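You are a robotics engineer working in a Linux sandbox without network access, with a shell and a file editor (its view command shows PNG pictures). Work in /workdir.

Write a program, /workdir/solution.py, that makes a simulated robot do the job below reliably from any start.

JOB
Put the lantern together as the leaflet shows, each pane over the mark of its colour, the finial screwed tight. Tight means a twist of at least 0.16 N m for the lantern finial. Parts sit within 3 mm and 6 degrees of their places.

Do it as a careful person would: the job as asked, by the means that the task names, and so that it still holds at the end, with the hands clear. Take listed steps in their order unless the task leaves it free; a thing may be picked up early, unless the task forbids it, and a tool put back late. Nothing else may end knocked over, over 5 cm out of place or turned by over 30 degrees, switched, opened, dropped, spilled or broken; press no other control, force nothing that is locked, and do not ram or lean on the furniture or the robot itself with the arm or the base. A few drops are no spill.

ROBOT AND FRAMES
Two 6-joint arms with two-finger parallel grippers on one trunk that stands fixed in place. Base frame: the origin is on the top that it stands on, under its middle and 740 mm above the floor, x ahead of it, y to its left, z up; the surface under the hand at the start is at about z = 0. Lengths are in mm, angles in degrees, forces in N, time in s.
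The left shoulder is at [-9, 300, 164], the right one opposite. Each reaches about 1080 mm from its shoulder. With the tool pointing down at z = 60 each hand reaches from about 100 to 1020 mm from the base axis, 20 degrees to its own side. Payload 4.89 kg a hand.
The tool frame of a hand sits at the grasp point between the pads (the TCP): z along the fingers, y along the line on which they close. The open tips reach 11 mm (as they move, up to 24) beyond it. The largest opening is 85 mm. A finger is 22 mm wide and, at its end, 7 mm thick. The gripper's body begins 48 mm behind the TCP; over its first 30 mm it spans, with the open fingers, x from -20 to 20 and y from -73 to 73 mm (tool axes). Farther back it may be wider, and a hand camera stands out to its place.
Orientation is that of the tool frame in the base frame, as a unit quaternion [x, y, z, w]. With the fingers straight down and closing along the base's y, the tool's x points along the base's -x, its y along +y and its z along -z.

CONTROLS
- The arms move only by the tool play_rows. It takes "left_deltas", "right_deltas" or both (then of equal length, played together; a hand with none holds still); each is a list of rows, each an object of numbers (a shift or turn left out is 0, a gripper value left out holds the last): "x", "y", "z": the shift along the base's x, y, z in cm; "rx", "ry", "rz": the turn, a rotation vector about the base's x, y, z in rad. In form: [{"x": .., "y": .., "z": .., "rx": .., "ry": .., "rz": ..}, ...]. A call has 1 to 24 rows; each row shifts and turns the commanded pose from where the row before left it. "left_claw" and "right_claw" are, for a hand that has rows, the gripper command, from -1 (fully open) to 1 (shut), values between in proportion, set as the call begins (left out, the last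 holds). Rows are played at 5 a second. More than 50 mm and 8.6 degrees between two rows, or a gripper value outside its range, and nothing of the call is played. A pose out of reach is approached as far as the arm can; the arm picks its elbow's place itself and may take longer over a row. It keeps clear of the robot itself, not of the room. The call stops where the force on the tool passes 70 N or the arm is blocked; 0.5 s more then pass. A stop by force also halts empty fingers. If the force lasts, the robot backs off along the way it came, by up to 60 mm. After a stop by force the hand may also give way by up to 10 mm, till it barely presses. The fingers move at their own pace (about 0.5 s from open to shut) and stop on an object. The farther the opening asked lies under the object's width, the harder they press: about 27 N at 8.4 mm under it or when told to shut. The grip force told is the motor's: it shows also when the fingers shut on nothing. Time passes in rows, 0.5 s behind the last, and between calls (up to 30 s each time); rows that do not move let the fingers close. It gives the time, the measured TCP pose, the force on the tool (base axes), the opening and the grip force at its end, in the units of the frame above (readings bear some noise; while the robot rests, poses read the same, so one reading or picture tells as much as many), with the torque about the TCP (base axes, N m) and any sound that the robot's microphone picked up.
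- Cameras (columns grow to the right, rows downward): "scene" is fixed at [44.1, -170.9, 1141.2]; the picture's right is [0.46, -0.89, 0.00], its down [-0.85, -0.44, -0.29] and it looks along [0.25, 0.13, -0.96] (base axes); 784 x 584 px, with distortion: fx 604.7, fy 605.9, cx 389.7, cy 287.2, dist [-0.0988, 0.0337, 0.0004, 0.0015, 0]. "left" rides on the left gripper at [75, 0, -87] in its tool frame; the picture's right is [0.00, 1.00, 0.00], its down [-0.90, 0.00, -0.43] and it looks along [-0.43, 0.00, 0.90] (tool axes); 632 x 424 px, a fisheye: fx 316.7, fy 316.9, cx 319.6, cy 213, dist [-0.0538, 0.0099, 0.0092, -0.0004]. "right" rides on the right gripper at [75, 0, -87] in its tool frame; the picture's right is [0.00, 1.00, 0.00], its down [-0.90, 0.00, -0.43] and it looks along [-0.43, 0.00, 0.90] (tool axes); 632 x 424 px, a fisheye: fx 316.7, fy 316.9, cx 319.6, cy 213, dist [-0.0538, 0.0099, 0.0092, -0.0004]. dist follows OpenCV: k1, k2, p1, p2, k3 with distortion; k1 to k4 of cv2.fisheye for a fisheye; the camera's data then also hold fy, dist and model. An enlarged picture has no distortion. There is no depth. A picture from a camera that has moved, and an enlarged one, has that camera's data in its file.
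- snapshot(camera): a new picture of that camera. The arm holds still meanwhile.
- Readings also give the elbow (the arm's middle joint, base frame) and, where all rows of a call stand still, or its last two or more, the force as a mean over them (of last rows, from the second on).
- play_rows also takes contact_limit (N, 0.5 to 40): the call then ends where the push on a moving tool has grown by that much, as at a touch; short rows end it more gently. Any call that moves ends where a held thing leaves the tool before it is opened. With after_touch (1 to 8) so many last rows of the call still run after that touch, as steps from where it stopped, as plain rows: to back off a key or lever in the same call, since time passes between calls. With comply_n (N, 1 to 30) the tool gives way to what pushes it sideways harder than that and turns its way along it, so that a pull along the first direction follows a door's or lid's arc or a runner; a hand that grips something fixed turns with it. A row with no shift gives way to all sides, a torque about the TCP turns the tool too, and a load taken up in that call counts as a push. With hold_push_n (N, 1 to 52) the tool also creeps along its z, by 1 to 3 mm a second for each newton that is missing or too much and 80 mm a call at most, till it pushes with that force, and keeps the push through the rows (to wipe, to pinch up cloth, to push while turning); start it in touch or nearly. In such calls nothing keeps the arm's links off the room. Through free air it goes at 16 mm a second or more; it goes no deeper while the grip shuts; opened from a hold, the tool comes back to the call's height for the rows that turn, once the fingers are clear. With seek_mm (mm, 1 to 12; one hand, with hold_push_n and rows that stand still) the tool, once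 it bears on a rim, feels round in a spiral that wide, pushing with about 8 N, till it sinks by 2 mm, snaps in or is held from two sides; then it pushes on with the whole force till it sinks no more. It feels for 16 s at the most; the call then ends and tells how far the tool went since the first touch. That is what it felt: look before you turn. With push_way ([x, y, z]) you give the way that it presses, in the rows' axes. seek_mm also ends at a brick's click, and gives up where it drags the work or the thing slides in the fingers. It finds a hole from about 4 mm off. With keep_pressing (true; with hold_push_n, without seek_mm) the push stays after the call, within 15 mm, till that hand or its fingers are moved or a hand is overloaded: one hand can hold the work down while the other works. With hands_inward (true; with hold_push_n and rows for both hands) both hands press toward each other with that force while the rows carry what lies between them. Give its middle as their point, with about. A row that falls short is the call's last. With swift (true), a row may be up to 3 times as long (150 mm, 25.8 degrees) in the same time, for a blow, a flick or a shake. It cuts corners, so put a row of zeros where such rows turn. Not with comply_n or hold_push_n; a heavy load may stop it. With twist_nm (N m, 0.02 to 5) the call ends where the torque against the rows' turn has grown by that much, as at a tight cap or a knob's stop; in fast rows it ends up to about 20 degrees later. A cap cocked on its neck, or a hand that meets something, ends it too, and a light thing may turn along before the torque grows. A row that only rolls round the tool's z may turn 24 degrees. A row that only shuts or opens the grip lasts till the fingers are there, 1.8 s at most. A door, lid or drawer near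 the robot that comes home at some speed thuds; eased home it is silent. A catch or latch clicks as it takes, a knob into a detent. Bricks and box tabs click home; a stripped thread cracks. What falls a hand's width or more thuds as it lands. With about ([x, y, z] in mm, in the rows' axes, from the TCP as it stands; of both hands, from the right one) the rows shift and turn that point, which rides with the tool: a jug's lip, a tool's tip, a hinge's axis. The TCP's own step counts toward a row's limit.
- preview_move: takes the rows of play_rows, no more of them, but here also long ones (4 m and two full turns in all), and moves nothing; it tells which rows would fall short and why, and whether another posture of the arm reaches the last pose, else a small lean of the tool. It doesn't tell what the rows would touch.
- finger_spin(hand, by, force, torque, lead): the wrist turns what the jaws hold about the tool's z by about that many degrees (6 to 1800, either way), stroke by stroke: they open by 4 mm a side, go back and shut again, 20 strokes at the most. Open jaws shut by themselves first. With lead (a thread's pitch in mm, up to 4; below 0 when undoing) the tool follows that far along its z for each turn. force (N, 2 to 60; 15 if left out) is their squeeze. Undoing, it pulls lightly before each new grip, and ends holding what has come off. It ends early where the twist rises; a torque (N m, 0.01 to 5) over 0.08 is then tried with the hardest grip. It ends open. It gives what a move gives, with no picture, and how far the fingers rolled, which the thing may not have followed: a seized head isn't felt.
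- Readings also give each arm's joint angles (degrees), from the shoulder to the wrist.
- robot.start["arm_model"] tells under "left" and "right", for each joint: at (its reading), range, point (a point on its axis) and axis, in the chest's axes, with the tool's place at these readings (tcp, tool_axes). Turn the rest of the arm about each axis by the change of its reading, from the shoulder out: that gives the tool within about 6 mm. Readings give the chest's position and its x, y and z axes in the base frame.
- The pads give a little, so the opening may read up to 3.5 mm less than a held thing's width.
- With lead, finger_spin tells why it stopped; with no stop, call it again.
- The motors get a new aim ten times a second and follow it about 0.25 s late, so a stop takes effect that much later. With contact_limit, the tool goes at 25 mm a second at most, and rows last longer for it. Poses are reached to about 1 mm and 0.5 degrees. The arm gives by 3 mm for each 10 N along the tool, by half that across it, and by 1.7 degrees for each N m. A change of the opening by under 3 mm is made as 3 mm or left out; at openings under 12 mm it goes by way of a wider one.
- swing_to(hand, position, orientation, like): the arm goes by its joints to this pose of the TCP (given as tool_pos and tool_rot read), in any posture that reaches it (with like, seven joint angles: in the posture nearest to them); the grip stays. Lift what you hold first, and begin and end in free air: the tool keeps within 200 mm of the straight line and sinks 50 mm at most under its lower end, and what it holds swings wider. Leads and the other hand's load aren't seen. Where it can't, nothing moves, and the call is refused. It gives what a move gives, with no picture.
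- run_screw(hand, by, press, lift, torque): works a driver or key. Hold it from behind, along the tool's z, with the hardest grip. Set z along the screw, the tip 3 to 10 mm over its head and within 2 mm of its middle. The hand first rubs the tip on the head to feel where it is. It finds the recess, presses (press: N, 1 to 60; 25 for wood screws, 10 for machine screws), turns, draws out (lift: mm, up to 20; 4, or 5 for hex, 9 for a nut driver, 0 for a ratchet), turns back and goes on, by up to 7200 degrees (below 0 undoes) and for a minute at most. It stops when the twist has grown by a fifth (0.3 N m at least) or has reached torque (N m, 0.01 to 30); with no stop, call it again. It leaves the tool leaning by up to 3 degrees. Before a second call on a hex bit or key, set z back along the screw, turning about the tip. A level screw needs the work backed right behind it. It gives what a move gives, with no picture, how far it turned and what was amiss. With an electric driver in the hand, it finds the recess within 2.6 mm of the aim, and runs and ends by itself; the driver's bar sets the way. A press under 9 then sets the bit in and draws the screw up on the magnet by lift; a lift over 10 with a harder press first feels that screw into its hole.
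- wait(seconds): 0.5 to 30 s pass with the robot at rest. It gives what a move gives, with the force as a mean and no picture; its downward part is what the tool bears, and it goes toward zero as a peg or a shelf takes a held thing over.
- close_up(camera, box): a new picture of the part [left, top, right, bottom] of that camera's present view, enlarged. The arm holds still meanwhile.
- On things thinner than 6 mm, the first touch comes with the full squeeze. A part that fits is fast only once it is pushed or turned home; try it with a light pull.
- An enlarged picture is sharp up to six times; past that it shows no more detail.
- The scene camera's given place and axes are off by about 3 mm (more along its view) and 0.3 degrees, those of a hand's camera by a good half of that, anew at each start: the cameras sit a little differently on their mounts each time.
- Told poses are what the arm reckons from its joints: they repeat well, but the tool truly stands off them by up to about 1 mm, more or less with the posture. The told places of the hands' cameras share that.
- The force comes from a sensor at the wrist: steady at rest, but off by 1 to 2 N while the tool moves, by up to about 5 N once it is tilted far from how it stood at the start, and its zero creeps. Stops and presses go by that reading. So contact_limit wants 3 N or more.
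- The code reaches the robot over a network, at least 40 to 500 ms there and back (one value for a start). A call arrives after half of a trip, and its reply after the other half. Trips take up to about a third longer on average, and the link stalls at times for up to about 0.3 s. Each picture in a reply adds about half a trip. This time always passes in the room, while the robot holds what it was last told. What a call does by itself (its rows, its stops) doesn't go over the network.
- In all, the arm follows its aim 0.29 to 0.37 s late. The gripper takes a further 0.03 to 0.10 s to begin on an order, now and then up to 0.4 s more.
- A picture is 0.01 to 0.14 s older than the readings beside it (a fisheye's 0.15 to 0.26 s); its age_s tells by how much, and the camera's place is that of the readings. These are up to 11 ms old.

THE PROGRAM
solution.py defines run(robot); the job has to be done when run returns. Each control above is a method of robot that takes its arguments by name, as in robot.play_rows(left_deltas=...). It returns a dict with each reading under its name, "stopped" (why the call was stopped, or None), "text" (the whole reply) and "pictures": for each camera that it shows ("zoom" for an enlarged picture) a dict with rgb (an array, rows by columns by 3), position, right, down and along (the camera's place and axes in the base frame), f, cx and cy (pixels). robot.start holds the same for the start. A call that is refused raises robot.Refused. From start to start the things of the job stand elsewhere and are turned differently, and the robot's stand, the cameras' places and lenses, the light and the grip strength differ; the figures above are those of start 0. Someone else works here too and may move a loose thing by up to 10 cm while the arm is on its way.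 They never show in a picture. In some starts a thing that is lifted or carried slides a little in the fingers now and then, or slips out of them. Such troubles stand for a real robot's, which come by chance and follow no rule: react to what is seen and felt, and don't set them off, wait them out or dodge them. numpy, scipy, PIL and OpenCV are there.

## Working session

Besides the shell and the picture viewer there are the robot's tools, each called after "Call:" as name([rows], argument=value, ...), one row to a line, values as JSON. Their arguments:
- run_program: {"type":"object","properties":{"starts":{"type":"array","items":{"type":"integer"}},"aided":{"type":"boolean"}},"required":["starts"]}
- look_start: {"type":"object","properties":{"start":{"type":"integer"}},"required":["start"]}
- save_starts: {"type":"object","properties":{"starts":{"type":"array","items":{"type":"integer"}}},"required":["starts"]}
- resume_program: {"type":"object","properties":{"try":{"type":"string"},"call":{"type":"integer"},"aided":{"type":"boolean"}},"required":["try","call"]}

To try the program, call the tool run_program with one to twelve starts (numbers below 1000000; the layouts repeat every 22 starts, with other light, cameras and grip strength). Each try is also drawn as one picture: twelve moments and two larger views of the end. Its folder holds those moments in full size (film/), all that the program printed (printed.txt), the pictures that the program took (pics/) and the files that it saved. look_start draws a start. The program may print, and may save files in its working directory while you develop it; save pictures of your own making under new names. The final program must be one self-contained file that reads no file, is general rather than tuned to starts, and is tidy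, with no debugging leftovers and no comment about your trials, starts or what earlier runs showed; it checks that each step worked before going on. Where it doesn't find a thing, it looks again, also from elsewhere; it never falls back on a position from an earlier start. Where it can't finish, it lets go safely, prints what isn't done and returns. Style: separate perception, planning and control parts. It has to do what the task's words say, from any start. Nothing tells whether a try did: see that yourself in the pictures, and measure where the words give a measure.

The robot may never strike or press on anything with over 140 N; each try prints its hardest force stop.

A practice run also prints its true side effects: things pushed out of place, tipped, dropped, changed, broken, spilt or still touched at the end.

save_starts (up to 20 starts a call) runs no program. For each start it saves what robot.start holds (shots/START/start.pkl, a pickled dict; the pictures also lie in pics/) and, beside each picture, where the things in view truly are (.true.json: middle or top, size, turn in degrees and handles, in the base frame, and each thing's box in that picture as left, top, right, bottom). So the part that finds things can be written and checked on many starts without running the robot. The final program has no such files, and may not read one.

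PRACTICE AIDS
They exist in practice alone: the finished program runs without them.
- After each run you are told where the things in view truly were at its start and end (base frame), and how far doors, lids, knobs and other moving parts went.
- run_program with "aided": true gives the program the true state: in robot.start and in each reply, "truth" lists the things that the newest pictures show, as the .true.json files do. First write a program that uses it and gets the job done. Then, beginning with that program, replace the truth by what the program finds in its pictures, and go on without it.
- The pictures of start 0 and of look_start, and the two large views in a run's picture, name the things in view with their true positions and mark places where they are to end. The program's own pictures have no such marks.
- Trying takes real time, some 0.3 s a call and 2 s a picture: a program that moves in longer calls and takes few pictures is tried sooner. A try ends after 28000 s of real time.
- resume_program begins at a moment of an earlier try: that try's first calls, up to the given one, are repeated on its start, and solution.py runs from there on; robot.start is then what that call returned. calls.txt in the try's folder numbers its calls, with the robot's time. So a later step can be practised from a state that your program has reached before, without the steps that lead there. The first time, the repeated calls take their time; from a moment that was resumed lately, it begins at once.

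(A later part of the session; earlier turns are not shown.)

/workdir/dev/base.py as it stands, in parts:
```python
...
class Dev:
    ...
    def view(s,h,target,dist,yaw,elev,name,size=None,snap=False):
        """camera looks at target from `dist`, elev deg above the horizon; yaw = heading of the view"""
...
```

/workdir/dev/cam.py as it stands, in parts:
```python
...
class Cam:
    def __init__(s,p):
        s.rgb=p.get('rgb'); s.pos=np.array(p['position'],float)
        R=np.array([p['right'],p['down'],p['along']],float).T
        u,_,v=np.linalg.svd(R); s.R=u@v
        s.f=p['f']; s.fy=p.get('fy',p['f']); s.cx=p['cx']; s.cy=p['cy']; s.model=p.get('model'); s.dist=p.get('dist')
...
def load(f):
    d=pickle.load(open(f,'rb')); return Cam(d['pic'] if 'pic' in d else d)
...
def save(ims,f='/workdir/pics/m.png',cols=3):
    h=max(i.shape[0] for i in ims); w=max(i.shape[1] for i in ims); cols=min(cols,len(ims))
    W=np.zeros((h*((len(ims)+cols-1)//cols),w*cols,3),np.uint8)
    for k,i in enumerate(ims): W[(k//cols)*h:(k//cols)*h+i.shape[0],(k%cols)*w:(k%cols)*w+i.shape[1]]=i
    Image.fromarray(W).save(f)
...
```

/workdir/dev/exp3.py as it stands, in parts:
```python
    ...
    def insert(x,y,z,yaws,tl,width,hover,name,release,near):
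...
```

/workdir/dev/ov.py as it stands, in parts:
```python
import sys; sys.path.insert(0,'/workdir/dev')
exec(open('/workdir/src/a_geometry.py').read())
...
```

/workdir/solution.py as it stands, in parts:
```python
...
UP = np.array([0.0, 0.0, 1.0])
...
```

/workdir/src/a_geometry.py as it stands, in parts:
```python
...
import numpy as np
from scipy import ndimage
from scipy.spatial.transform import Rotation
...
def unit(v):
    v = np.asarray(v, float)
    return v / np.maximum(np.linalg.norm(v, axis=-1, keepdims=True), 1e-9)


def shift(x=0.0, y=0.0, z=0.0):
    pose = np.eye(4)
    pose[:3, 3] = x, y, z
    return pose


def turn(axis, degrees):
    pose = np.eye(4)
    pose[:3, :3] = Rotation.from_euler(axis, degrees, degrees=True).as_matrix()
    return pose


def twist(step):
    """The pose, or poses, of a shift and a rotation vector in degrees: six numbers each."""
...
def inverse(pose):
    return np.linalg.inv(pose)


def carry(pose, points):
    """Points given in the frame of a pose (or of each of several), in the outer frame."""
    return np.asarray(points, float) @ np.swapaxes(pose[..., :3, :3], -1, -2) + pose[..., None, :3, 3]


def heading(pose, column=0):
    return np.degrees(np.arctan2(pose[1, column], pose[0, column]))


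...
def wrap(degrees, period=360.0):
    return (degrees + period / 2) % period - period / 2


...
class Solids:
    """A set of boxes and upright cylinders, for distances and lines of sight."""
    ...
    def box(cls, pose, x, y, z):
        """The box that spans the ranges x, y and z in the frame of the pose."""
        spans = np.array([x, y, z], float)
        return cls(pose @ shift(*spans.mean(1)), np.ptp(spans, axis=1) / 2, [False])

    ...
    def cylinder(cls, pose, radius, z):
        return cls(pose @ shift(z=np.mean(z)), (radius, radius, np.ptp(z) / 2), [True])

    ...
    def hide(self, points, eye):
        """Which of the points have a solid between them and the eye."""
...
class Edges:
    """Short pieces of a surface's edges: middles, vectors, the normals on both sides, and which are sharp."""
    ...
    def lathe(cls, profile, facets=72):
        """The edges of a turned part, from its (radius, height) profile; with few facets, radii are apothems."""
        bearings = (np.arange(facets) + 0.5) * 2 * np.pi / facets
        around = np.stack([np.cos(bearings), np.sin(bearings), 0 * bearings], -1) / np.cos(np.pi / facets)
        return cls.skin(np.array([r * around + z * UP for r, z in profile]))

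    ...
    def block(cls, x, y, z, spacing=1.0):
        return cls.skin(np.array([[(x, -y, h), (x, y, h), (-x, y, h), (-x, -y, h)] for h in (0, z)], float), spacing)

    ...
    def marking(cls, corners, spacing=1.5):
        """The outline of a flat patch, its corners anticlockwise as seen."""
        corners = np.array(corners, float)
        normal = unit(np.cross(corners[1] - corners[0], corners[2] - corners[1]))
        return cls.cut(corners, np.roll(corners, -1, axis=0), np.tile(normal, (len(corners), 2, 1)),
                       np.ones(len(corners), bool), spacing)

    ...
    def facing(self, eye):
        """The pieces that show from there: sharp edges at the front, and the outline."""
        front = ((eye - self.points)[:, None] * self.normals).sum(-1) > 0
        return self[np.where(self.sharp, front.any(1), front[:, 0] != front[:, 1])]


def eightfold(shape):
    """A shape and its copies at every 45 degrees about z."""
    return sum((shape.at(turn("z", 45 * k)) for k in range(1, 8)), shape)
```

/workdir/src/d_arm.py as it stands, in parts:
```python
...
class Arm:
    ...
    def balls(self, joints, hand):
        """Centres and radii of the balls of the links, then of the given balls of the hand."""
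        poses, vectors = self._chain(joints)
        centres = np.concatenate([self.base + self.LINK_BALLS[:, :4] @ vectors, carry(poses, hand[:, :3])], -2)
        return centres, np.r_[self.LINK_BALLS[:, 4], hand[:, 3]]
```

View /workdir/pics/m.png

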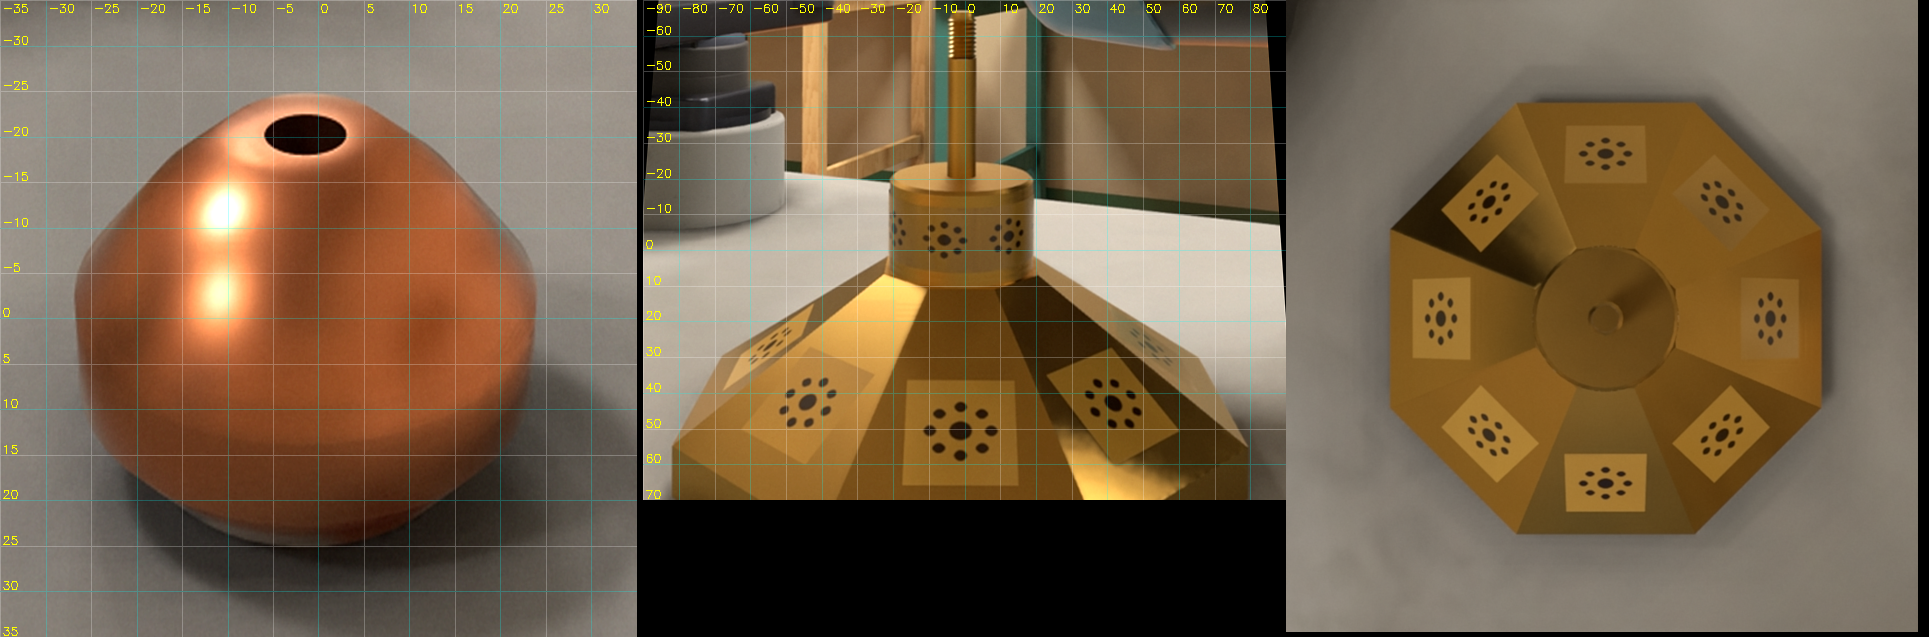

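```bash
cd /workdir; sed -i 's/^from scipy import ndimage$/from scipy import ndimage, optimize/' src/a_geometry.py
cat > src/b_parts.py <<'E'


# ============================================================================ the parts

PANE_COLOURS = ("red", "yellow", "green", "blue")    # the leaflet's order
MARK_COLOURS = ("green", "blue", "red", "yellow") * 2    # anticlockwise from the frame's x axis
HERE = shift()


@dataclass(eq=False)
class Kind:
    """A kind of thing, in its own frame: the origin under its middle, z up as it is fitted."""
    name: str
    edges: Edges
    paint: dict    # colour: points that show it
    solids: Solids
    core: Solids = field(default_factory=Solids)    # what hides its own edges
    period: float = 0.0    # the turn about z after which it looks the same; 0 for turned parts


def inside(radius, low, high):
    """Points spread through an upright cylinder."""
    around = np.radians(np.arange(0, 360, 60))
    return np.array([(radius * np.cos(a + z), radius * np.sin(a + z), z) for z in np.linspace(low, high, 4) for a in around])


def spread(x, y, z):
    return np.array(list(itertools.product(x, y, z)), float)


def frame_kind():
    mark = Edges.marking([(37, -15, 24), (55, -15, 24), (55, 15, 24), (37, 15, 24)])
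    posts = eightfold(Solids.box(turn("z", 22.5), (60, 73), (-9, 9), (24, 116)))
    spots = spread((41, 51), (-9, 0, 9), [24])
    paint = {colour: np.vstack([carry(turn("z", 45 * k + half), spots) for half in (0, 180)])
             for k, colour in enumerate(MARK_COLOURS[:4])}
    solids = posts + Solids.cylinder(HERE, 84, (0, 23)) + Solids.cylinder(HERE, 22.8, (0, 33))
    return Kind("frame", eightfold(mark), paint, solids, posts, 180)


def roof_kind():
    slope = shift(73, 0, 12) @ turn("y", 35.6)
    around = np.radians(np.arange(0, 360, 30))
    dot = Edges.marking(np.stack([2.8 * np.cos(around) - 26, 2.8 * np.sin(around), 0 * around], -1)).at(slope)
    edges = (Edges.lathe([(73, 12), (20, 50)], 8) + eightfold(dot)
             + Edges.lathe([(20, 52), (20, 75)]) + Edges.lathe([(4, 77), (4, 118)]))
    neck = Solids.cylinder(HERE, 19, (0, 74))
    solids = sum((Solids.cylinder(HERE, r, (0, z)) for r, z in ((79, 24), (61, 37), (41, 50), (20, 75), (4, 121))), Solids())
    return Kind("roof", edges, {"brass": np.vstack([inside(30, 15, 40), inside(58, 12, 16)])}, solids, neck, 45)


def leaflet_kind():
    sheet = shift(0, -96, 0) @ turn("x", 63.2)
    edges = Edges.marking([(-210, 0, 0), (210, 0, 0), (210, 297, 0), (-210, 297, 0)], 8).at(sheet)
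    paint = carry(sheet, spread(np.linspace(-200, 200, 11), np.linspace(10, 287, 8), [0]))
    solids = Solids.box(sheet, (-210, 210), (0, 297), (-4, 0)) + Solids.box(HERE, (-210, 210), (38, 97), (0, 265))
    return Kind("leaflet", edges, {"white": paint}, solids + Solids.box(HERE, (-210, 210), (-30, 38), (0, 130)), period=360)


def rack_kind():
    bars = [(-92, -75), (-69, -27), (-21, 21), (27, 69), (75, 92)]
    edges = sum((Edges.marking([(-34, a, 28), (34, a, 28), (34, b, 28), (-34, b, 28)], 2) for a, b in bars[1:]),
                Edges.marking([(-34, -92, 28), (34, -92, 28), (34, -75, 28), (-34, -75, 28)], 2))
    paint = {"wood": spread((-28, 0, 28), (-84, -58, -38, -10, 10, 38, 58, 84), [28])}
    return Kind("rack", edges, paint, Solids.box(HERE, (-34, 34), (-92, 92), (0, 28)), period=180)


def pane_kind(colour):
    paint = {colour: spread((-15, -5, 5, 15), [0], (70, 80, 90.5))}
    return Kind(f"{colour} pane", Edges.block(20, 2, 91), paint, Solids.box(HERE, (-20, 20), (-2, 2), (0, 91)), period=180)


FRAME, ROOF, LEAFLET, RACK = frame_kind(), roof_kind(), leaflet_kind(), rack_kind()
PANES = {colour: pane_kind(colour) for colour in PANE_COLOURS}
CUP = Kind("cup", Edges.lathe([(18, 0), (18, 30), (14.8, 30)]), {"chrome": inside(10, 8, 28)},
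           Solids.cylinder(HERE, 18, (0, 30)))
CANDLE = Kind("candle", Edges.lathe([(13, 0), (13, 66)]) + Edges.lathe([(0.7, 66), (0.7, 71)]),
              {"white": inside(7, 40, 66)}, Solids.cylinder(HERE, 13, (0, 66)), Solids.cylinder(HERE, 12, (1, 65)))
DOME = Kind("dome", Edges.lathe([(12, 0), (21, 5), (24.8, 13), (22, 20), (15, 28), (8, 34), (4.6, 34)]),
            {"copper": inside(11, 8, 22)}, Solids.cylinder(HERE, 25.3, (0, 34)))
FINIAL = Kind("finial", Edges.lathe([(13, 0), (13, 16), (6, 21.5), (8, 28.5), (0.3, 39.5)]),
              {"brass": np.vstack([inside(6, 4, 13), inside(2, 20, 30)])},
              Solids.cylinder(HERE, 13, (0, 18)) + Solids.cylinder(HERE, 8, (0, 39.5)),
              Solids.cylinder(HERE, 12, (1, 16)) + Solids.cylinder(HERE, 5, (16, 31)))


@dataclass(eq=False)
class Thing:
    kind: Kind
    pose: np.ndarray
    held: bool = False

    def solids(self):
        return self.kind.solids.at(self.pose)

    def middle(self):
        return carry(self.pose, [[0, 0, self.kind.edges.points[:, 2].max() / 2]])[0]
E
cat > src/c_vision.py <<'E'


# ============================================================================ perception: pictures

def band(values, low, high, soft):
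    return np.clip(np.minimum(values - low, high - values) / soft + 0.5, 0.0, 1.0)


class Camera:
    """Where a picture was taken from, and its lens."""

    def __init__(self, picture, pose=None):
        if pose is None:
            pose = shift(*picture["position"])
            pose[:3, :3] = Rotation.from_matrix(np.array([picture[k] for k in ("right", "down", "along")]).T).as_matrix()
        self.pose, self.eye = pose, pose[:3, 3]
        self.focal = np.array([picture["f"], picture.get("fy", picture["f"])])
        self.centre = np.array([picture["cx"], picture["cy"]])
        self.fisheye = picture["dist"] if picture.get("model") == "fisheye" else None
        self.size = np.array(picture["rgb"].shape[1::-1])

    def project(self, points):
        local = (points - self.eye) @ self.pose[:3, :3]
        if self.fisheye is None:
            return local[..., :2] / np.maximum(local[..., 2:], 1e-3) * self.focal + self.centre
        off = np.hypot(local[..., :1], local[..., 1:2]) + 1e-9
        angle = np.minimum(np.arctan2(off, local[..., 2:]), 1.5)
        return local[..., :2] / off * angle * np.polyval([*self.fisheye[::-1], 1.0], angle ** 2) * self.focal + self.centre

    def shows(self, pixels):
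        framed = ((pixels > 2) & (pixels < self.size - 3)).all(-1)
        return framed if self.fisheye is None else framed & (np.linalg.norm(pixels - self.centre, axis=-1) < 312)

    def scale(self, point):
        """Pixels to the mm at a point."""
        return self.focal[0] / np.linalg.norm(point - self.eye)


class View(Camera):
    """A picture with its colours and edges, and what stands in the way in it."""

    HUES = {"red": (-25, 12, 0.42), "yellow": (43, 65, 0.5), "green": (85, 180, 0.25), "blue": (-150, -115, 0.25),
            "brass": (31, 52, 0.55), "copper": (10, 28, 0.45), "wood": (22, 44, 0.28)}

    def __init__(self, picture, pose, grey, balls=np.zeros((0, 4))):
        super().__init__(picture, pose)
        self.balls = balls[np.linalg.norm(balls[:, :3] - self.eye, axis=1) > balls[:, 3] + 5]
        balanced = picture["rgb"].astype(np.float32) * (0.4 / grey).astype(np.float32)
        self.hsv = cv2.cvtColor(cv2.GaussianBlur(balanced, (0, 0), 0.8), cv2.COLOR_RGB2HSV)
        self.lab = cv2.cvtColor(np.clip(balanced, 0, 1), cv2.COLOR_RGB2Lab) * np.float32([1.0, 1.5, 1.5])
        self.slopes, self.noise = self._slopes(cv2.GaussianBlur(self.lab, (0, 0), 1.2))

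    @staticmethod
    def _slopes(picture):
        slopes = [cv2.Sobel(picture, cv2.CV_32F, dx, 1 - dx, scale=0.125) for dx in (1, 0)]
        return slopes, max(2.5 * np.percentile(np.sqrt((slopes[0] ** 2 + slopes[1] ** 2).sum(-1)), 25), 0.3)

    def colour(self, name):
        """For each pixel, how well it has that colour, from 0 to 1."""
        hue, saturation, value = np.moveaxis(self.hsv, -1, 0)
        if name == "white":
            return band(value, 0.5, 9, 0.1) * band(saturation, -1, 0.3, 0.1)
        if name == "chrome":
            return band(saturation * value, -1, 0.13, 0.08)
        low, high, least = self.HUES[name]
        return band(wrap(hue - (low + high) / 2), (low - high) / 2, (high - low) / 2, 6) * band(saturation, least, 2, 0.12)

    def grain(self, coarseness):
        """The directions of the edges, as doubled angles, in a picture that many times smaller."""
        small = cv2.resize(self.lab, None, fx=1 / coarseness, fy=1 / coarseness, interpolation=cv2.INTER_AREA)
        (across, down), noise = self._slopes(cv2.GaussianBlur(small, (0, 0), 0.7))
        power = (across ** 2 + down ** 2).sum(-1) + max(2 * noise, 1.5) ** 2
        return np.stack([(across ** 2 - down ** 2).sum(-1), 2 * (across * down).sum(-1)], -1) / power[..., None]

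    def at(self, picture, pixels, coarseness=1.0):
        """A picture's values at the nearest pixels; zero outside it."""
        index = np.clip((pixels + 0.5) / coarseness, 0, np.array(picture.shape[1::-1]) - 1).astype(int)
        values = picture[index[..., 1], index[..., 0]]
        values[~self.shows(pixels)] = 0
        return values

    def open_to(self, points, solids):
        """Which points are in the picture with nothing in front of them."""
        way = points - self.eye
        centres = self.balls[:, :3] - self.eye
        lengths = (way ** 2).sum(-1, keepdims=True)
        along = way @ centres.T
        share = np.clip(along / lengths, 0, 1)
        behind_ball = (centres ** 2).sum(-1) - 2 * share * along + share ** 2 * lengths < self.balls[:, 3] ** 2
        return self.shows(self.project(points)) & ~behind_ball.any(1) & ~solids.hide(points - 1.5 * unit(way), self.eye)

    def edge_offsets(self, pixels, normals, reach):
        """How far along each normal the nearest clear edge lies, in pixels; NaN where there is none."""
        steps = np.linspace(-reach, reach, int(2 * reach) | 1)
        places = (pixels[:, None] + steps[:, None] * normals[:, None]).astype(np.float32)
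        across, down = (cv2.remap(slope, places, None, cv2.INTER_LINEAR) for slope in self.slopes)
        x, y = normals.T[:, :, None, None]
        strength = np.linalg.norm(across * x + down * y, axis=-1)
        middle, before, after = strength[:, 1:-1], strength[:, :-2], strength[:, 2:]
        peaks = (middle > before) & (middle >= after) & (middle > self.noise)
        peaks &= middle > 1.5 * np.linalg.norm(down * x - across * y, axis=-1)[:, 1:-1]
        merit = peaks * middle / (middle + 4 * self.noise) * np.exp(-(steps[1:-1] / reach) ** 2)
        best = np.arange(len(pixels)), merit.argmax(1)
        between = (after - before)[best] / np.maximum(2 * (2 * middle - before - after)[best], 1e-6)
        return np.where(peaks[best], steps[1:-1][best[1]] + between * (steps[1] - steps[0]), np.nan)


# ============================================================================ perception: fitting the parts' shapes

class Trace:
    """The edges of a kind that show in a view at a pose, as points evenly spread over the picture."""

    def __init__(self, view, kind, pose, screen, count):
        edges = kind.edges.at(pose).facing(view.eye)
        ways = view.project(edges.points + edges.vectors / 2) - view.project(edges.points - edges.vectors / 2)
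        lengths = np.cumsum(np.linalg.norm(ways, axis=1))
        chosen = np.searchsorted(lengths, (np.arange(count) + 0.5) / count * lengths[-1])
        chosen = chosen[view.open_to(edges.points[chosen], screen + kind.core.at(pose))]
        self.view, self.share = view, len(chosen) / count
        self.length = self.share * lengths[-1] / view.scale(pose[:3, 3])
        self.points = carry(inverse(pose), edges.points[chosen])
        self.pixels = view.project(edges.points[chosen])
        self.normals = unit(ways[chosen]) @ np.array([[0.0, 1.0], [-1.0, 0.0]])

    def snap(self, reach):
        """Moves the points onto the picture's edges within reach (pixels), and drops those that find none."""
        offsets = self.view.edge_offsets(self.pixels, self.normals, reach) if len(self.points) else np.zeros(0)
        self.count, found = len(offsets), np.isfinite(offsets)
        self.pixels = (self.pixels + offsets[:, None] * self.normals)[found]
        self.points, self.normals = self.points[found], self.normals[found]
        return self

    def misses(self, pose):
        return ((self.view.project(carry(pose, self.points)) - self.pixels) * self.normals).sum(-1)


def settle(misses, start, spreads, tolerance):
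    """The numbers, each within about its spread of zero, that make most of the misses small."""
    free = np.flatnonzero(spreads)
    numbers = np.array(start, float)
    for _ in range(4):
        now = misses(numbers)
        slopes = np.stack([(misses(numbers + 0.01 * np.eye(len(numbers))[k]) - now) / 0.01 for k in free], -1)
        weights = 0.15 / (1 + (now / tolerance) ** 2) ** 2 / tolerance ** 2
        prior = np.asarray(spreads, float)[free] ** -2
        numbers[free] -= np.linalg.solve(slopes.T * weights @ slopes + np.diag(prior),
                                         slopes.T @ (weights * now) + prior * numbers[free])
    return numbers


@dataclass
class Fit:
    kind: Kind
    pose: np.ndarray
    support: float    # the share of the edges in sight that the picture bears out
    paint: float    # how well the colours agree
    share: float    # the share of the edges that is in sight
    merit: float

    @property
    def good(self):
        return self.support > 0.5 and self.paint > 0.4 and self.share > 0.25


def painted(view, kind, poses, screen):
    """How well the colours agree, for poses that lie close together."""
    agreement = []
    for colour, points in kind.paint.items():
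        placed = carry(poses, points)
        agreement.append(view.at(view.colour(colour), view.project(placed[:, view.open_to(placed[len(poses) // 2], screen)])))
    agreement = np.hstack(agreement)
    return agreement.sum(1) / max(agreement.shape[1], 3)


def refine(view, kind, pose, axes, spreads, screen, reach=3.0):
    """Fits a pose that is right to about reach (mm); it may shift along and turn about the axes by the spreads."""
    def moved(numbers):
        return axes @ twist(numbers) @ local

    local, numbers = inverse(axes) @ pose, np.zeros(6)
    scale = view.scale(pose[:3, 3])
    close = max(1.2, 0.3 * scale)
    for pixels in np.geomspace(max(reach * scale, 3 * close), 2.5 * close, 4):
        trace = Trace(view, kind, moved(numbers), screen, 320).snap(pixels)
        numbers = settle(lambda n: trace.misses(moved(n)), numbers, spreads, pixels / 2.5)
    pose = moved(numbers)
    support = (np.abs(trace.misses(pose)) < close).sum() / max(trace.count, 1)
    paint = painted(view, kind, pose[None], screen + kind.core.at(pose) if kind is FRAME else screen)[0]
    return Fit(kind, pose, support, paint, trace.share, (support - 0.4) * trace.length * (0.2 + paint))
E
cat > dev/lib.py <<'E'
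import sys,glob,json,pickle,time
sys.path.insert(0,'/workdir/dev')
for f in sorted(glob.glob('/workdir/src/[a-z]_*.py')): exec(compile(open(f).read(),f,'exec'))
from PIL import Image
from cam import save,grid
def pic(f):
    if f.endswith('.pkl'):
        d=pickle.load(open(f,'rb')); return d['pic']
    p=json.load(open(f[:-4]+'.json')); p['rgb']=np.array(Image.open(f).convert('RGB')); return p
def draw(view,rgb,kind,pose,col=(0,255,0),screen=None,r=3,im=None):
    im=rgb.copy() if im is None else im
    t=Trace(view,kind,pose,screen or Solids(),320)
    off=view.edge_offsets(t.pixels,t.normals,4) if len(t.pixels) else []
    for (u,v),o in zip(t.pixels,off): cv2.circle(im,(int(round(u*4)),int(round(v*4))),r,col if abs(o)<2 else (255,0,255),-1,cv2.LINE_AA,2)
    return im
E
cat > dev/t2.py <<'E'
exec(open('/workdir/dev/lib.py').read())
G=np.array([118.,112,105]); ims=[]
def flat(x,y,a,z=0): return shift(x,y,z)@turn('z',a)
ly=shift(391,-431,13)@turn('z',-137)@turn('y',90)@shift(z=-19.75)
for f,k,P in (('004_start0/dome_side',DOME,flat(472,-248,0)),('004_start0/dome',DOME,flat(472,-248,0)),('004_start0/roof',ROOF,flat(186,239,-156)),('005_start0/roof_top',ROOF,flat(186,239,-156)),
    ('004_start0/frame_top',FRAME,flat(326,-89,148)),('004_start0/finial_top',FINIAL,ly),('013_start0/cup_hover',CUP,flat(373,-283,0)),('004_start0/holder2',RACK,flat(355,150,11))):
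    p=pic(f'/workdir/runs/{f}.pkl'); v=View(p,None,G); t=time.time()
    F=refine(v,k,P,shift(*P[:3,3]),[5,5,0,0,0,3 if k.period or k is FINIAL else 0],Solids(),5)
    print(f,(F.pose-P)[:3,3].round(1),round(wrap(heading(F.pose,1)-heading(P,1)),1),'sup %.2f paint %.2f share %.2f'%(F.support,F.paint,F.share),'noise %.2f'%v.noise,round(time.time()-t,2))
    ims.append(draw(v,p['rgb'],k,F.pose,r=4))
save([cv2.resize(i,None,fx=.75,fy=.75,interpolation=cv2.INTER_AREA) for i in ims],cols=4)
E
python3 dev/t2.py
```

```text
004_start0/dome_side [-2.3  1.8  0. ] 0.0 sup 0.34 paint 0.96 share 1.00 noise 0.52 0.02
004_start0/dome [-1.4  1.9  0. ] 0.0 sup 0.45 paint 0.96 share 1.00 noise 0.52 0.02
004_start0/roof [-0.4 -1.3  0. ] -0.1 sup 0.31 paint 0.96 share 0.94 noise 0.40 0.02
005_start0/roof_top [-0.4 -1.   0. ] 0.1 sup 0.50 paint 0.99 share 0.89 noise 0.38 0.02
004_start0/frame_top [-0.1 -2.1  0. ] -0.5 sup 0.98 paint 0.94 share 1.00 noise 0.43 0.03
004_start0/finial_top [ 2.6 -0.3  0. ] -2.3 sup 0.77 paint 0.98 share 1.00 noise 0.47 0.02
013_start0/cup_hover [1.7 2.1 0. ] 0.0 sup 0.33 paint 1.00 share 1.00 noise 0.48 0.01
004_start0/holder2 [-0.5 -1.2  0. ] 0.1 sup 0.76 paint 0.88 share 1.00 noise 0.41 0.01
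```

View /workdir/pics/m.png

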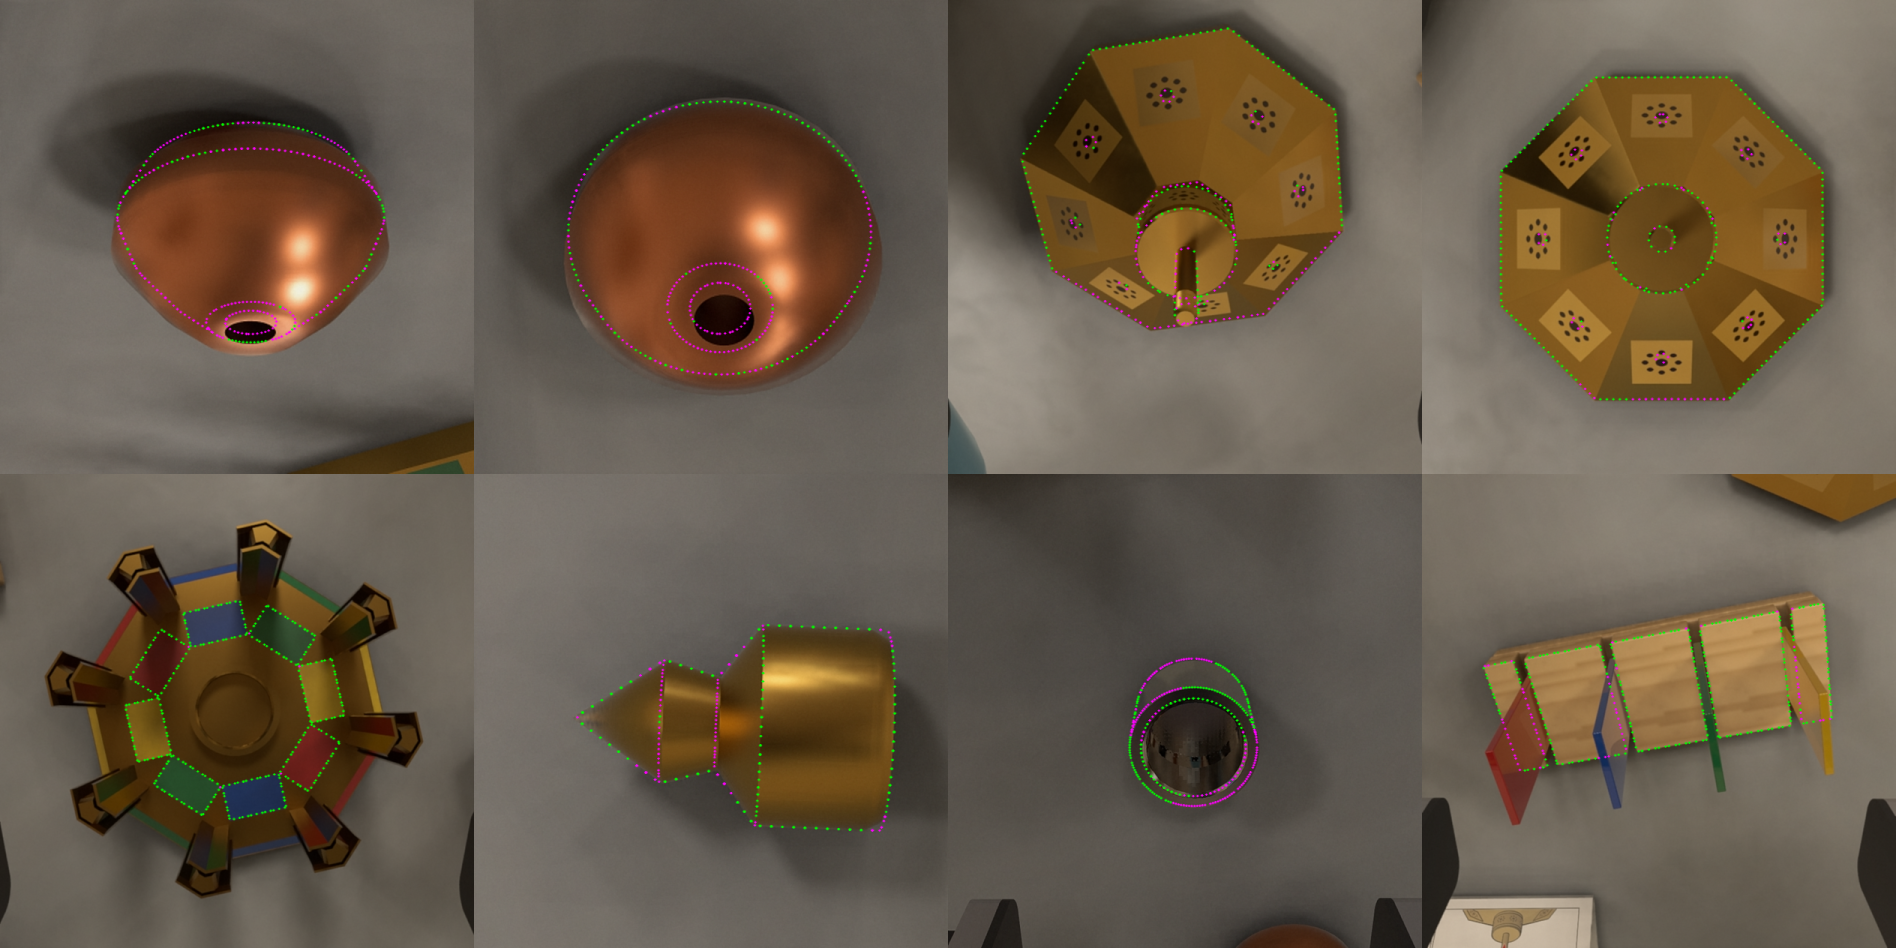

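```bash
cd /workdir; cat > dev/t3.py <<'E'
exec(open('/workdir/dev/lib.py').read())
G=np.array([118.,112,105])
def flat(x,y,a,z=0): return shift(x,y,z)@turn('z',a)
def calib(files,P0,extra=False):
    ps=[pic(f) for f in files]; told=[Camera(p).pose for p in ps]; views=[View(p,None,G) for p in ps]
    n=np.zeros(13)
    def place(n):
        for v,t in zip(views,told): v.pose=t@twist(n[:6]); v.eye=v.pose[:3,3]
        return P0@twist([n[6],n[7],n[9],0,0,n[8]])
    def adj(t,n):
        r=np.round(np.degrees(np.arctan2(t.points[:,1],t.points[:,0]))/45)*np.pi/4; u=np.stack([np.cos(r),np.sin(r),0*r],-1); w=np.cross(UP,u)
        a=(t.points*u).sum(1); b=(t.points*w).sum(1)
        return t.points+u*(n[10]*(55-a)/18+n[11]*(a-37)/18)[:,None]+w*(n[12]*b/15)[:,None]
    for reach in (4,2.5,1.5,0.8,0.6):
        P=place(n); T=[Trace(v,FRAME,P,Solids(),400).snap(max(3,reach*v.scale(P[:3,3]))) for v in views]
        def misses(n):
            P=place(n); return np.concatenate([((t.view.project(carry(P,adj(t,n)))-t.pixels)*t.normals).sum(-1)/t.view.scale(P[:3,3]) for t in T])
        n=settle(misses,n,[2,2,2,.2,.2,.2,5,5,2]+([2,1,1,1] if extra else [0]*4),reach/3)
    m=misses(n); print(n.round(2),'rms',np.median(abs(m)).round(3),[round(float(np.median(abs(t.misses(place(n))))/t.view.scale(P[:3,3])),2) for t in T])
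    return twist(n[:6])
if __name__=='__main__':
    r='/workdir/runs/013_start0/'
    fs=[r+f+'.pkl' for f in 'cup_over cup_near cup_done candle_over candle_near candle_done pane0_over pane0_done pane1_over pane1_done'.split()]
    CR=calib(fs,flat(326,-89,148)); calib(fs,flat(326,-89,148),True); calib(fs[:3],flat(326,-89,148)); calib([fs[0],fs[6],fs[8]],flat(326,-89,148))
    fs=['/workdir/runs/004_start0/frame_%s.pkl'%f for f in 'top 60 35 posts'.split()]
    CL=calib(fs,flat(326,-89,148))
    pickle.dump((CL,CR),open('/workdir/dev/cal0.pkl','wb'))
E
python3 dev/t3.py; grep -n "view(" runs/004_start0/solution.py runs/005_start0/solution.py | grep -v def | cut -c1-150
```

```text
[-2.27 -2.03  1.2   0.16  0.13  0.24  0.18  0.37 -0.27  0.    0.    0.
  0.  ] rms 0.084 [0.06, 0.03, 0.21, 0.36, 0.05, 0.04, 0.1, 0.11, 0.09, 0.15]
[-2.29 -2.    1.15  0.16  0.12  0.25  0.15  0.39 -0.28  0.03 -0.02  0.02
  0.02] rms 0.079 [0.05, 0.03, 0.21, 0.36, 0.05, 0.04, 0.1, 0.11, 0.07, 0.18]
[ 0.53 -0.42  2.12  0.06  0.15  0.    0.67 -3.16 -0.02  0.    0.    0.
  0.  ] rms 0.058 [0.15, 0.02, 0.05]
[-2.47 -2.24  1.23  0.08  0.14  0.07 -0.17  0.47 -0.09  0.    0.    0.
  0.  ] rms 0.042 [0.05, 0.04, 0.04]
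[ 0.11  0.09  1.57  0.09  0.   -0.23 -0.6   1.87 -0.26  0.    0.    0.
  0.  ] rms 0.081 [0.05, 0.07, 0.52, 0.09]
runs/004_start0/solution.py:54:    d.view('left',F,300,0,90,'frame_top',200,True)
runs/004_start0/solution.py:55:    d.view('left',F,270,-90,60,'frame_60',200,True)
runs/004_start0/solution.py:56:    d.view('left',[326,-89,110],230,-90,64,'frame_posts',170)
runs/004_start0/solution.py:57:    d.view('left',F,330,-80,35,'frame_35',200)
runs/004_start0/solution.py:59:    d.view('left',[355,150,50],250,-80,64,'holder',220,True)
runs/004_start0/solution.py:60:    d.view('left',[355,150,50],300,0,64,'holder2',220,True)
runs/004_start0/solution.py:61:    d.view('left',[186,239,60],280,-120,64,'roof',180,True)
runs/004_start0/solution.py:62:    d.view('left',[186,239,60],350,-150,25,'roof_side',180,True)
runs/004_start0/solution.py:65:    d.view('right',[391,-431,13],180,0,64,'finial',60,True)
runs/004_start0/solution.py:66:    d.view('right',[391,-431,13],180,-47,90,'finial_top',60,True)
runs/004_start0/solution.py:67:    d.view('right',[391,-431,13],220,43,40,'finial_a',70)
runs/004_start0/solution.py:68:    d.view('right',[391,-431,13],220,-137,40,'finial_b',70)
runs/004_start0/solution.py:70:    d.view('right',[373,-283,15],220,30,60,'cup',70)
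runs/004_start0/solution.py:71:    d.view('right',[472,-248,17],240,90,60,'dome',75)
runs/004_start0/solution.py:72:    d.view('right',[472,-248,17],280,110,30,'dome_side',85)
runs/004_start0/solution.py:74:    d.view('right',[245,-566,36],280,-120,40,'candle',100)
runs/005_start0/solution.py:55:    d.view('left',F-62*u+25*v+116*Z,170,12.5,90,'post_top',40)
runs/005_start0/solution.py:56:    d.view('left',F-62*u+25*v+108*Z,190,12.5-90,45,'post_45',40)
runs/005_start0/solution.py:57:    d.view('left',F+24*Z,270,12.5,90,'ring_top',60)
runs/005_start0/solution.py:58:    d.view('left',F+30*Z,300,12.5-90,35,'ring_side',60)
runs/005_start0/solution.py:59:    d.view('left',F+70*v+12*Z,300,12.5-90,35,'rim_side',75)
runs/005_start0/solution.py:61:    d.view('left',[186,239,60],330,-156,15,'roof_side',170)
runs/005_start0/solution.py:62:    d.view('left',[186,239,95],330,-156,15,'roof_stud',65)
runs/005_start0/solution.py:64:    d.view('left',[186,239,60],280,-111,90,'roof_top',170)
runs/005_start0/solution.py:73:    d.view('right',[450,100,370],400,90,3,'hand_a',260)
runs/005_start0/solution.py:75:    d.view('right',[450,100,370],400,90,3,'hand_b',260)
runs/005_start0/solution.py:77:    d.view('right',[450,100,370],400,90,3,'hand_c',260)
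runs/005_start0/solution.py:80:    d.view('right',[0,0,300],550,150,20,'pole',None,True)
```

```bash
cd /workdir; cat > dev/t4.py <<'E'
exec(open('/workdir/dev/lib.py').read())
CL,CR=pickle.load(open('/workdir/dev/cal0.pkl','rb'))
G=np.array([118.,112,105])
def V(f,C):
    p=pic(f'/workdir/runs/{f}.pkl'); v=View(p,Camera(p).pose@C,G); v.rgb=p['rgb']; return v
def rays(v,uv):
    d=np.c_[(uv-v.centre)/v.focal,np.ones(len(uv))]@v.pose[:3,:3].T; return unit(d)
def tri(vs,uvs):
    A=np.zeros((3,3));b=np.zeros(3)
    for v,uv in zip(vs,uvs):
        d=rays(v,np.array([uv]))[0]; M=np.eye(3)-np.outer(d,d); A+=M; b+=M@v.eye
    P=np.linalg.solve(A,b); return P,[np.round(v.project(P)-uv,1) for v,uv in zip(vs,uvs)]
if __name__=='__main__':
    vs=[V('004_start0/dome_side',CR),V('004_start0/dome',CR),V('014_start0/dome_hover',CR)]
    holes=[];sil=[]
    for v in vs:
        m=(v.hsv[...,1]>0.27)&(abs(v.hsv[...,0]-18)<14)|(v.hsv[...,2]>0.6)
        lab,n=ndimage.label(m); k=np.argmax(np.bincount(lab.ravel())[1:])+1; m=ndimage.binary_fill_holes(lab==k)
        c=max(cv2.findContours(m.astype(np.uint8),cv2.RETR_EXTERNAL,cv2.CHAIN_APPROX_NONE)[0],key=len)[:,0].astype(float)
        sil.append(c)
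        h=ndimage.binary_erosion(m,iterations=10)&(v.hsv[...,2]<0.17); lab,n=ndimage.label(h); k=np.argmax(np.bincount(lab.ravel())[1:])+1
        holes.append(np.array(ndimage.center_of_mass(ndimage.binary_fill_holes(lab==k)))[::-1])
    P,e=tri(vs,holes); print('hole',P,e)
    zs=np.arange(0,35,1.0)
    for v,c in zip(vs,sil):
        d=rays(v,c); t=(zs[:,None]-v.eye[2])/d[:,2]; r=np.linalg.norm(v.eye[:2]+t[...,None]*d[:,:2]-P[:2],axis=-1); print(np.round(np.sort(r,1)[:,20],1))
    # roof dots
    vs=[V('005_start0/roof_top',CL),V('004_start0/roof',CL),V('005_start0/roof_side',CL),V('014_start0/roof_hover',CR)]
    RP=shift(186,239,0)@turn('z',-156); out=[]
    for k in range(8):
        p=carry(RP@turn('z',45*k),[[52,0,27]])[0]; use=[];uv=[]
        for v in vs[:3]:
            if ((v.eye-p)@carry(turn('z',-156+45*k),[[.58,0,.81]])[0])<0.6*np.linalg.norm(v.eye-p): continue
            u=v.project(p).round().astype(int); R=int(14*v.scale(p))
            if (u<R).any() or (u>631-R).any(): continue
            w=v.hsv[u[1]-R:u[1]+R,u[0]-R:u[0]+R,2]; m=w<0.65*np.median(w); lab,n=ndimage.label(m); ar=np.bincount(lab.ravel()); ar[np.unique(np.r_[lab[0],lab[-1],lab[:,0],lab[:,-1],0])]=0
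            j=ar.argmax(); c=np.array(ndimage.center_of_mass(lab==j))[::-1]+u-R; use.append(v); uv.append(c)
            if v is vs[0]: yy,xx=np.nonzero(lab==j); ev=2*np.sqrt(np.linalg.eigvalsh(np.cov(xx,yy)))/v.scale(p)
        if len(use)>1:
            Q,e=tri(use,uv); q=carry(inverse(RP@turn('z',45*k)),[Q])[0]; print(k,q.round(1),e,ev.round(2))
E
python3 dev/t4.py
```

```text
hole [ 478.66672385 -242.15221863    2.26036586] [array([-1.4, 79.5]), array([ -56.5, -101.1]), array([ 20.6, -25.3])]
[13.8 14.6 15.4 15.9 16.3 16.5 16.7 16.9 17.1 17.2 17.3 17.4 17.5 17.7
 17.6 17.5 17.  16.3 15.7 15.  14.4 13.7 13.1 12.4 11.7 11.  10.2  9.3
  8.4  7.3  6.3  5.2  4.2  3.2  2.4]
[19.2 19.3 19.4 19.5 19.6 19.6 19.6 19.6 19.3 18.9 18.5 18.2 17.8 17.3
 16.9 16.4 16.  15.5 15.  14.5 14.  13.5 12.9 12.4 11.8 11.3 10.7 10.2
  9.6  9.   8.4  7.8  7.2  6.6  6. ]
[22.2 21.9 21.5 21.2 20.8 20.4 20.  19.6 19.2 18.8 18.3 17.9 17.5 17.
 16.6 16.1 15.7 15.2 14.8 14.3 13.9 13.4 12.9 12.5 12.  11.5 11.  10.6
 10.1  9.6  9.1  8.6  8.2  7.7  7.2]
3 [53.4 -1.  27.6] [array([0.3, 0.7]), array([ 0.2, -0.3]), array([-0.9,  0.1])] [1.5  2.45]
4 [52.5 -0.8 27.6] [array([0.2, 0.6]), array([ 0.1, -0.3]), array([-0.6,  0.2])] [1.55 2.51]
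5 [52.   0.  27.6] [array([0.2, 0.6]), array([ 0.2, -0.2]), array([-0.7,  0.2])] [1.57 2.52]
6 [52.3  0.8 28. ] [array([0.1, 0. ]), array([-0.1,  0. ])] [1.58 2.49]
```

```bash
cd /workdir; cat > dev/t5.py <<'E'
exec(open('/workdir/dev/t4.py').read().split("if __name__")[0])
import dataclasses
def shapefit(vs,kind,build,x0,posef,steps=(2.0,0.8,0.4),scr=None):
    x=np.array(x0,float)
    for reach in steps:
        # correspondences: edge pixels near the model, then minimise distance of those pixels to the model's pieces
        k=dataclasses.replace(kind,edges=build(x)); P=posef(x)
        T=[Trace(v,k,P,Solids(),500).snap(max(3,reach*v.scale(P[:3,3]))) for v in vs]
        from scipy.spatial import cKDTree
        def res(x):
            E=build(x).at(posef(x)); out=[]
            for t in T:
                e=E.facing(t.view.eye); uv=t.view.project(e.points); n=unit(t.view.project(e.points+e.vectors*.1)-uv)@np.array([[0,1.],[-1,0]])
                j=cKDTree(uv).query(t.pixels)[1]; s=np.sign((n[j]*t.normals).sum(1))
                out.append(s*((uv[j]-t.pixels)*n[j]).sum(1)/t.view.scale(P[:3,3]))
            return np.r_[np.concatenate(out),(x-x0)*0.03]
        x=optimize.least_squares(res,x,loss='cauchy',f_scale=reach/4,diff_step=None,max_nfev=12).x
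    k=dataclasses.replace(kind,edges=build(x)); print(kind.name,x.round(2).tolist())
    return [draw(v,v.rgb,k,posef(x),r=4) for v in vs]
ims=[]
vs=[V('004_start0/dome_side',CR),V('004_start0/dome',CR),V('014_start0/dome_hover',CR)]
Z=[0,3,6,9,12,15,18,22,26,30,34]
def dome(x):
    e=Edges.lathe(list(zip(x[2:13],Z))+[(x[13],34)]); e.sharp&=np.hypot(*e.points[:,:2].T)<5.5; return e
ims+=shapefit(vs,DOME,dome,[472,-248,13,18,22,24,25,24.8,23.5,20.5,17,13,8,4.6],lambda x:shift(x[0],x[1],0),(2,1.5,1,.6))
vs=[V('005_start0/roof_top',CL),V('004_start0/roof',CL),V('005_start0/roof_side',CL)]
ims+=shapefit(vs,ROOF,lambda x:Edges.lathe([(x[3],x[4]),(x[5],x[6])],8)+Edges.lathe([(x[7],52),(x[7],x[8])])+Edges.lathe([(4,77),(4,x[9])]),[186,239,-156,73,12,20,50,20,75,118],lambda x:shift(x[0],x[1],0)@turn('z',x[2]))[:2]
vs=[V('004_start0/finial',CR),V('004_start0/finial_top',CR),V('004_start0/finial_a',CR)]
ims+=shapefit(vs,FINIAL,lambda x:Edges.lathe([(x[3],0),(x[4],x[5]),(x[4],x[6]),(x[7],x[8]),(x[9],x[10]),(x[11],x[12])]),[391,-431,-137,12,13,1,16,6,21.5,8,28.5,.3,39.5],lambda x:shift(x[0],x[1],13)@turn('z',x[2])@turn('y',90)@shift(z=-19.75))[:2]
vs=[V('004_start0/cup',CR),V('013_start0/cup_hover',CR)]
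ims+=shapefit(vs,CUP,lambda x:Edges.lathe([(x[2],0),(x[2],x[3]),(x[4],x[3])]),[373,-283,18,30,14.8],lambda x:shift(x[0],x[1],0),(1,.6,.4))[1:]
save([cv2.resize(i,None,fx=.75,fy=.75,interpolation=cv2.INTER_AREA) for i in ims],cols=4)
E
python3 dev/t5.py
```

```text
dome [471.81, -247.17, 13.0, 18.0, 23.48, 24.52, 24.94, 25.45, 21.98, 21.31, 18.41, 14.01, 8.73, 4.53]
roof [185.8, 237.9, -155.8, 72.8, 13.25, 20.74, 50.24, 19.9, 75.12, 117.57]
finial [390.16, -430.93, -137.51, 13.3, 12.89, 0.68, 15.44, 6.03, 20.62, 8.17, 27.7, -0.19, 39.14]
cup [372.54, -282.19, 17.96, 29.95, 14.77]
```

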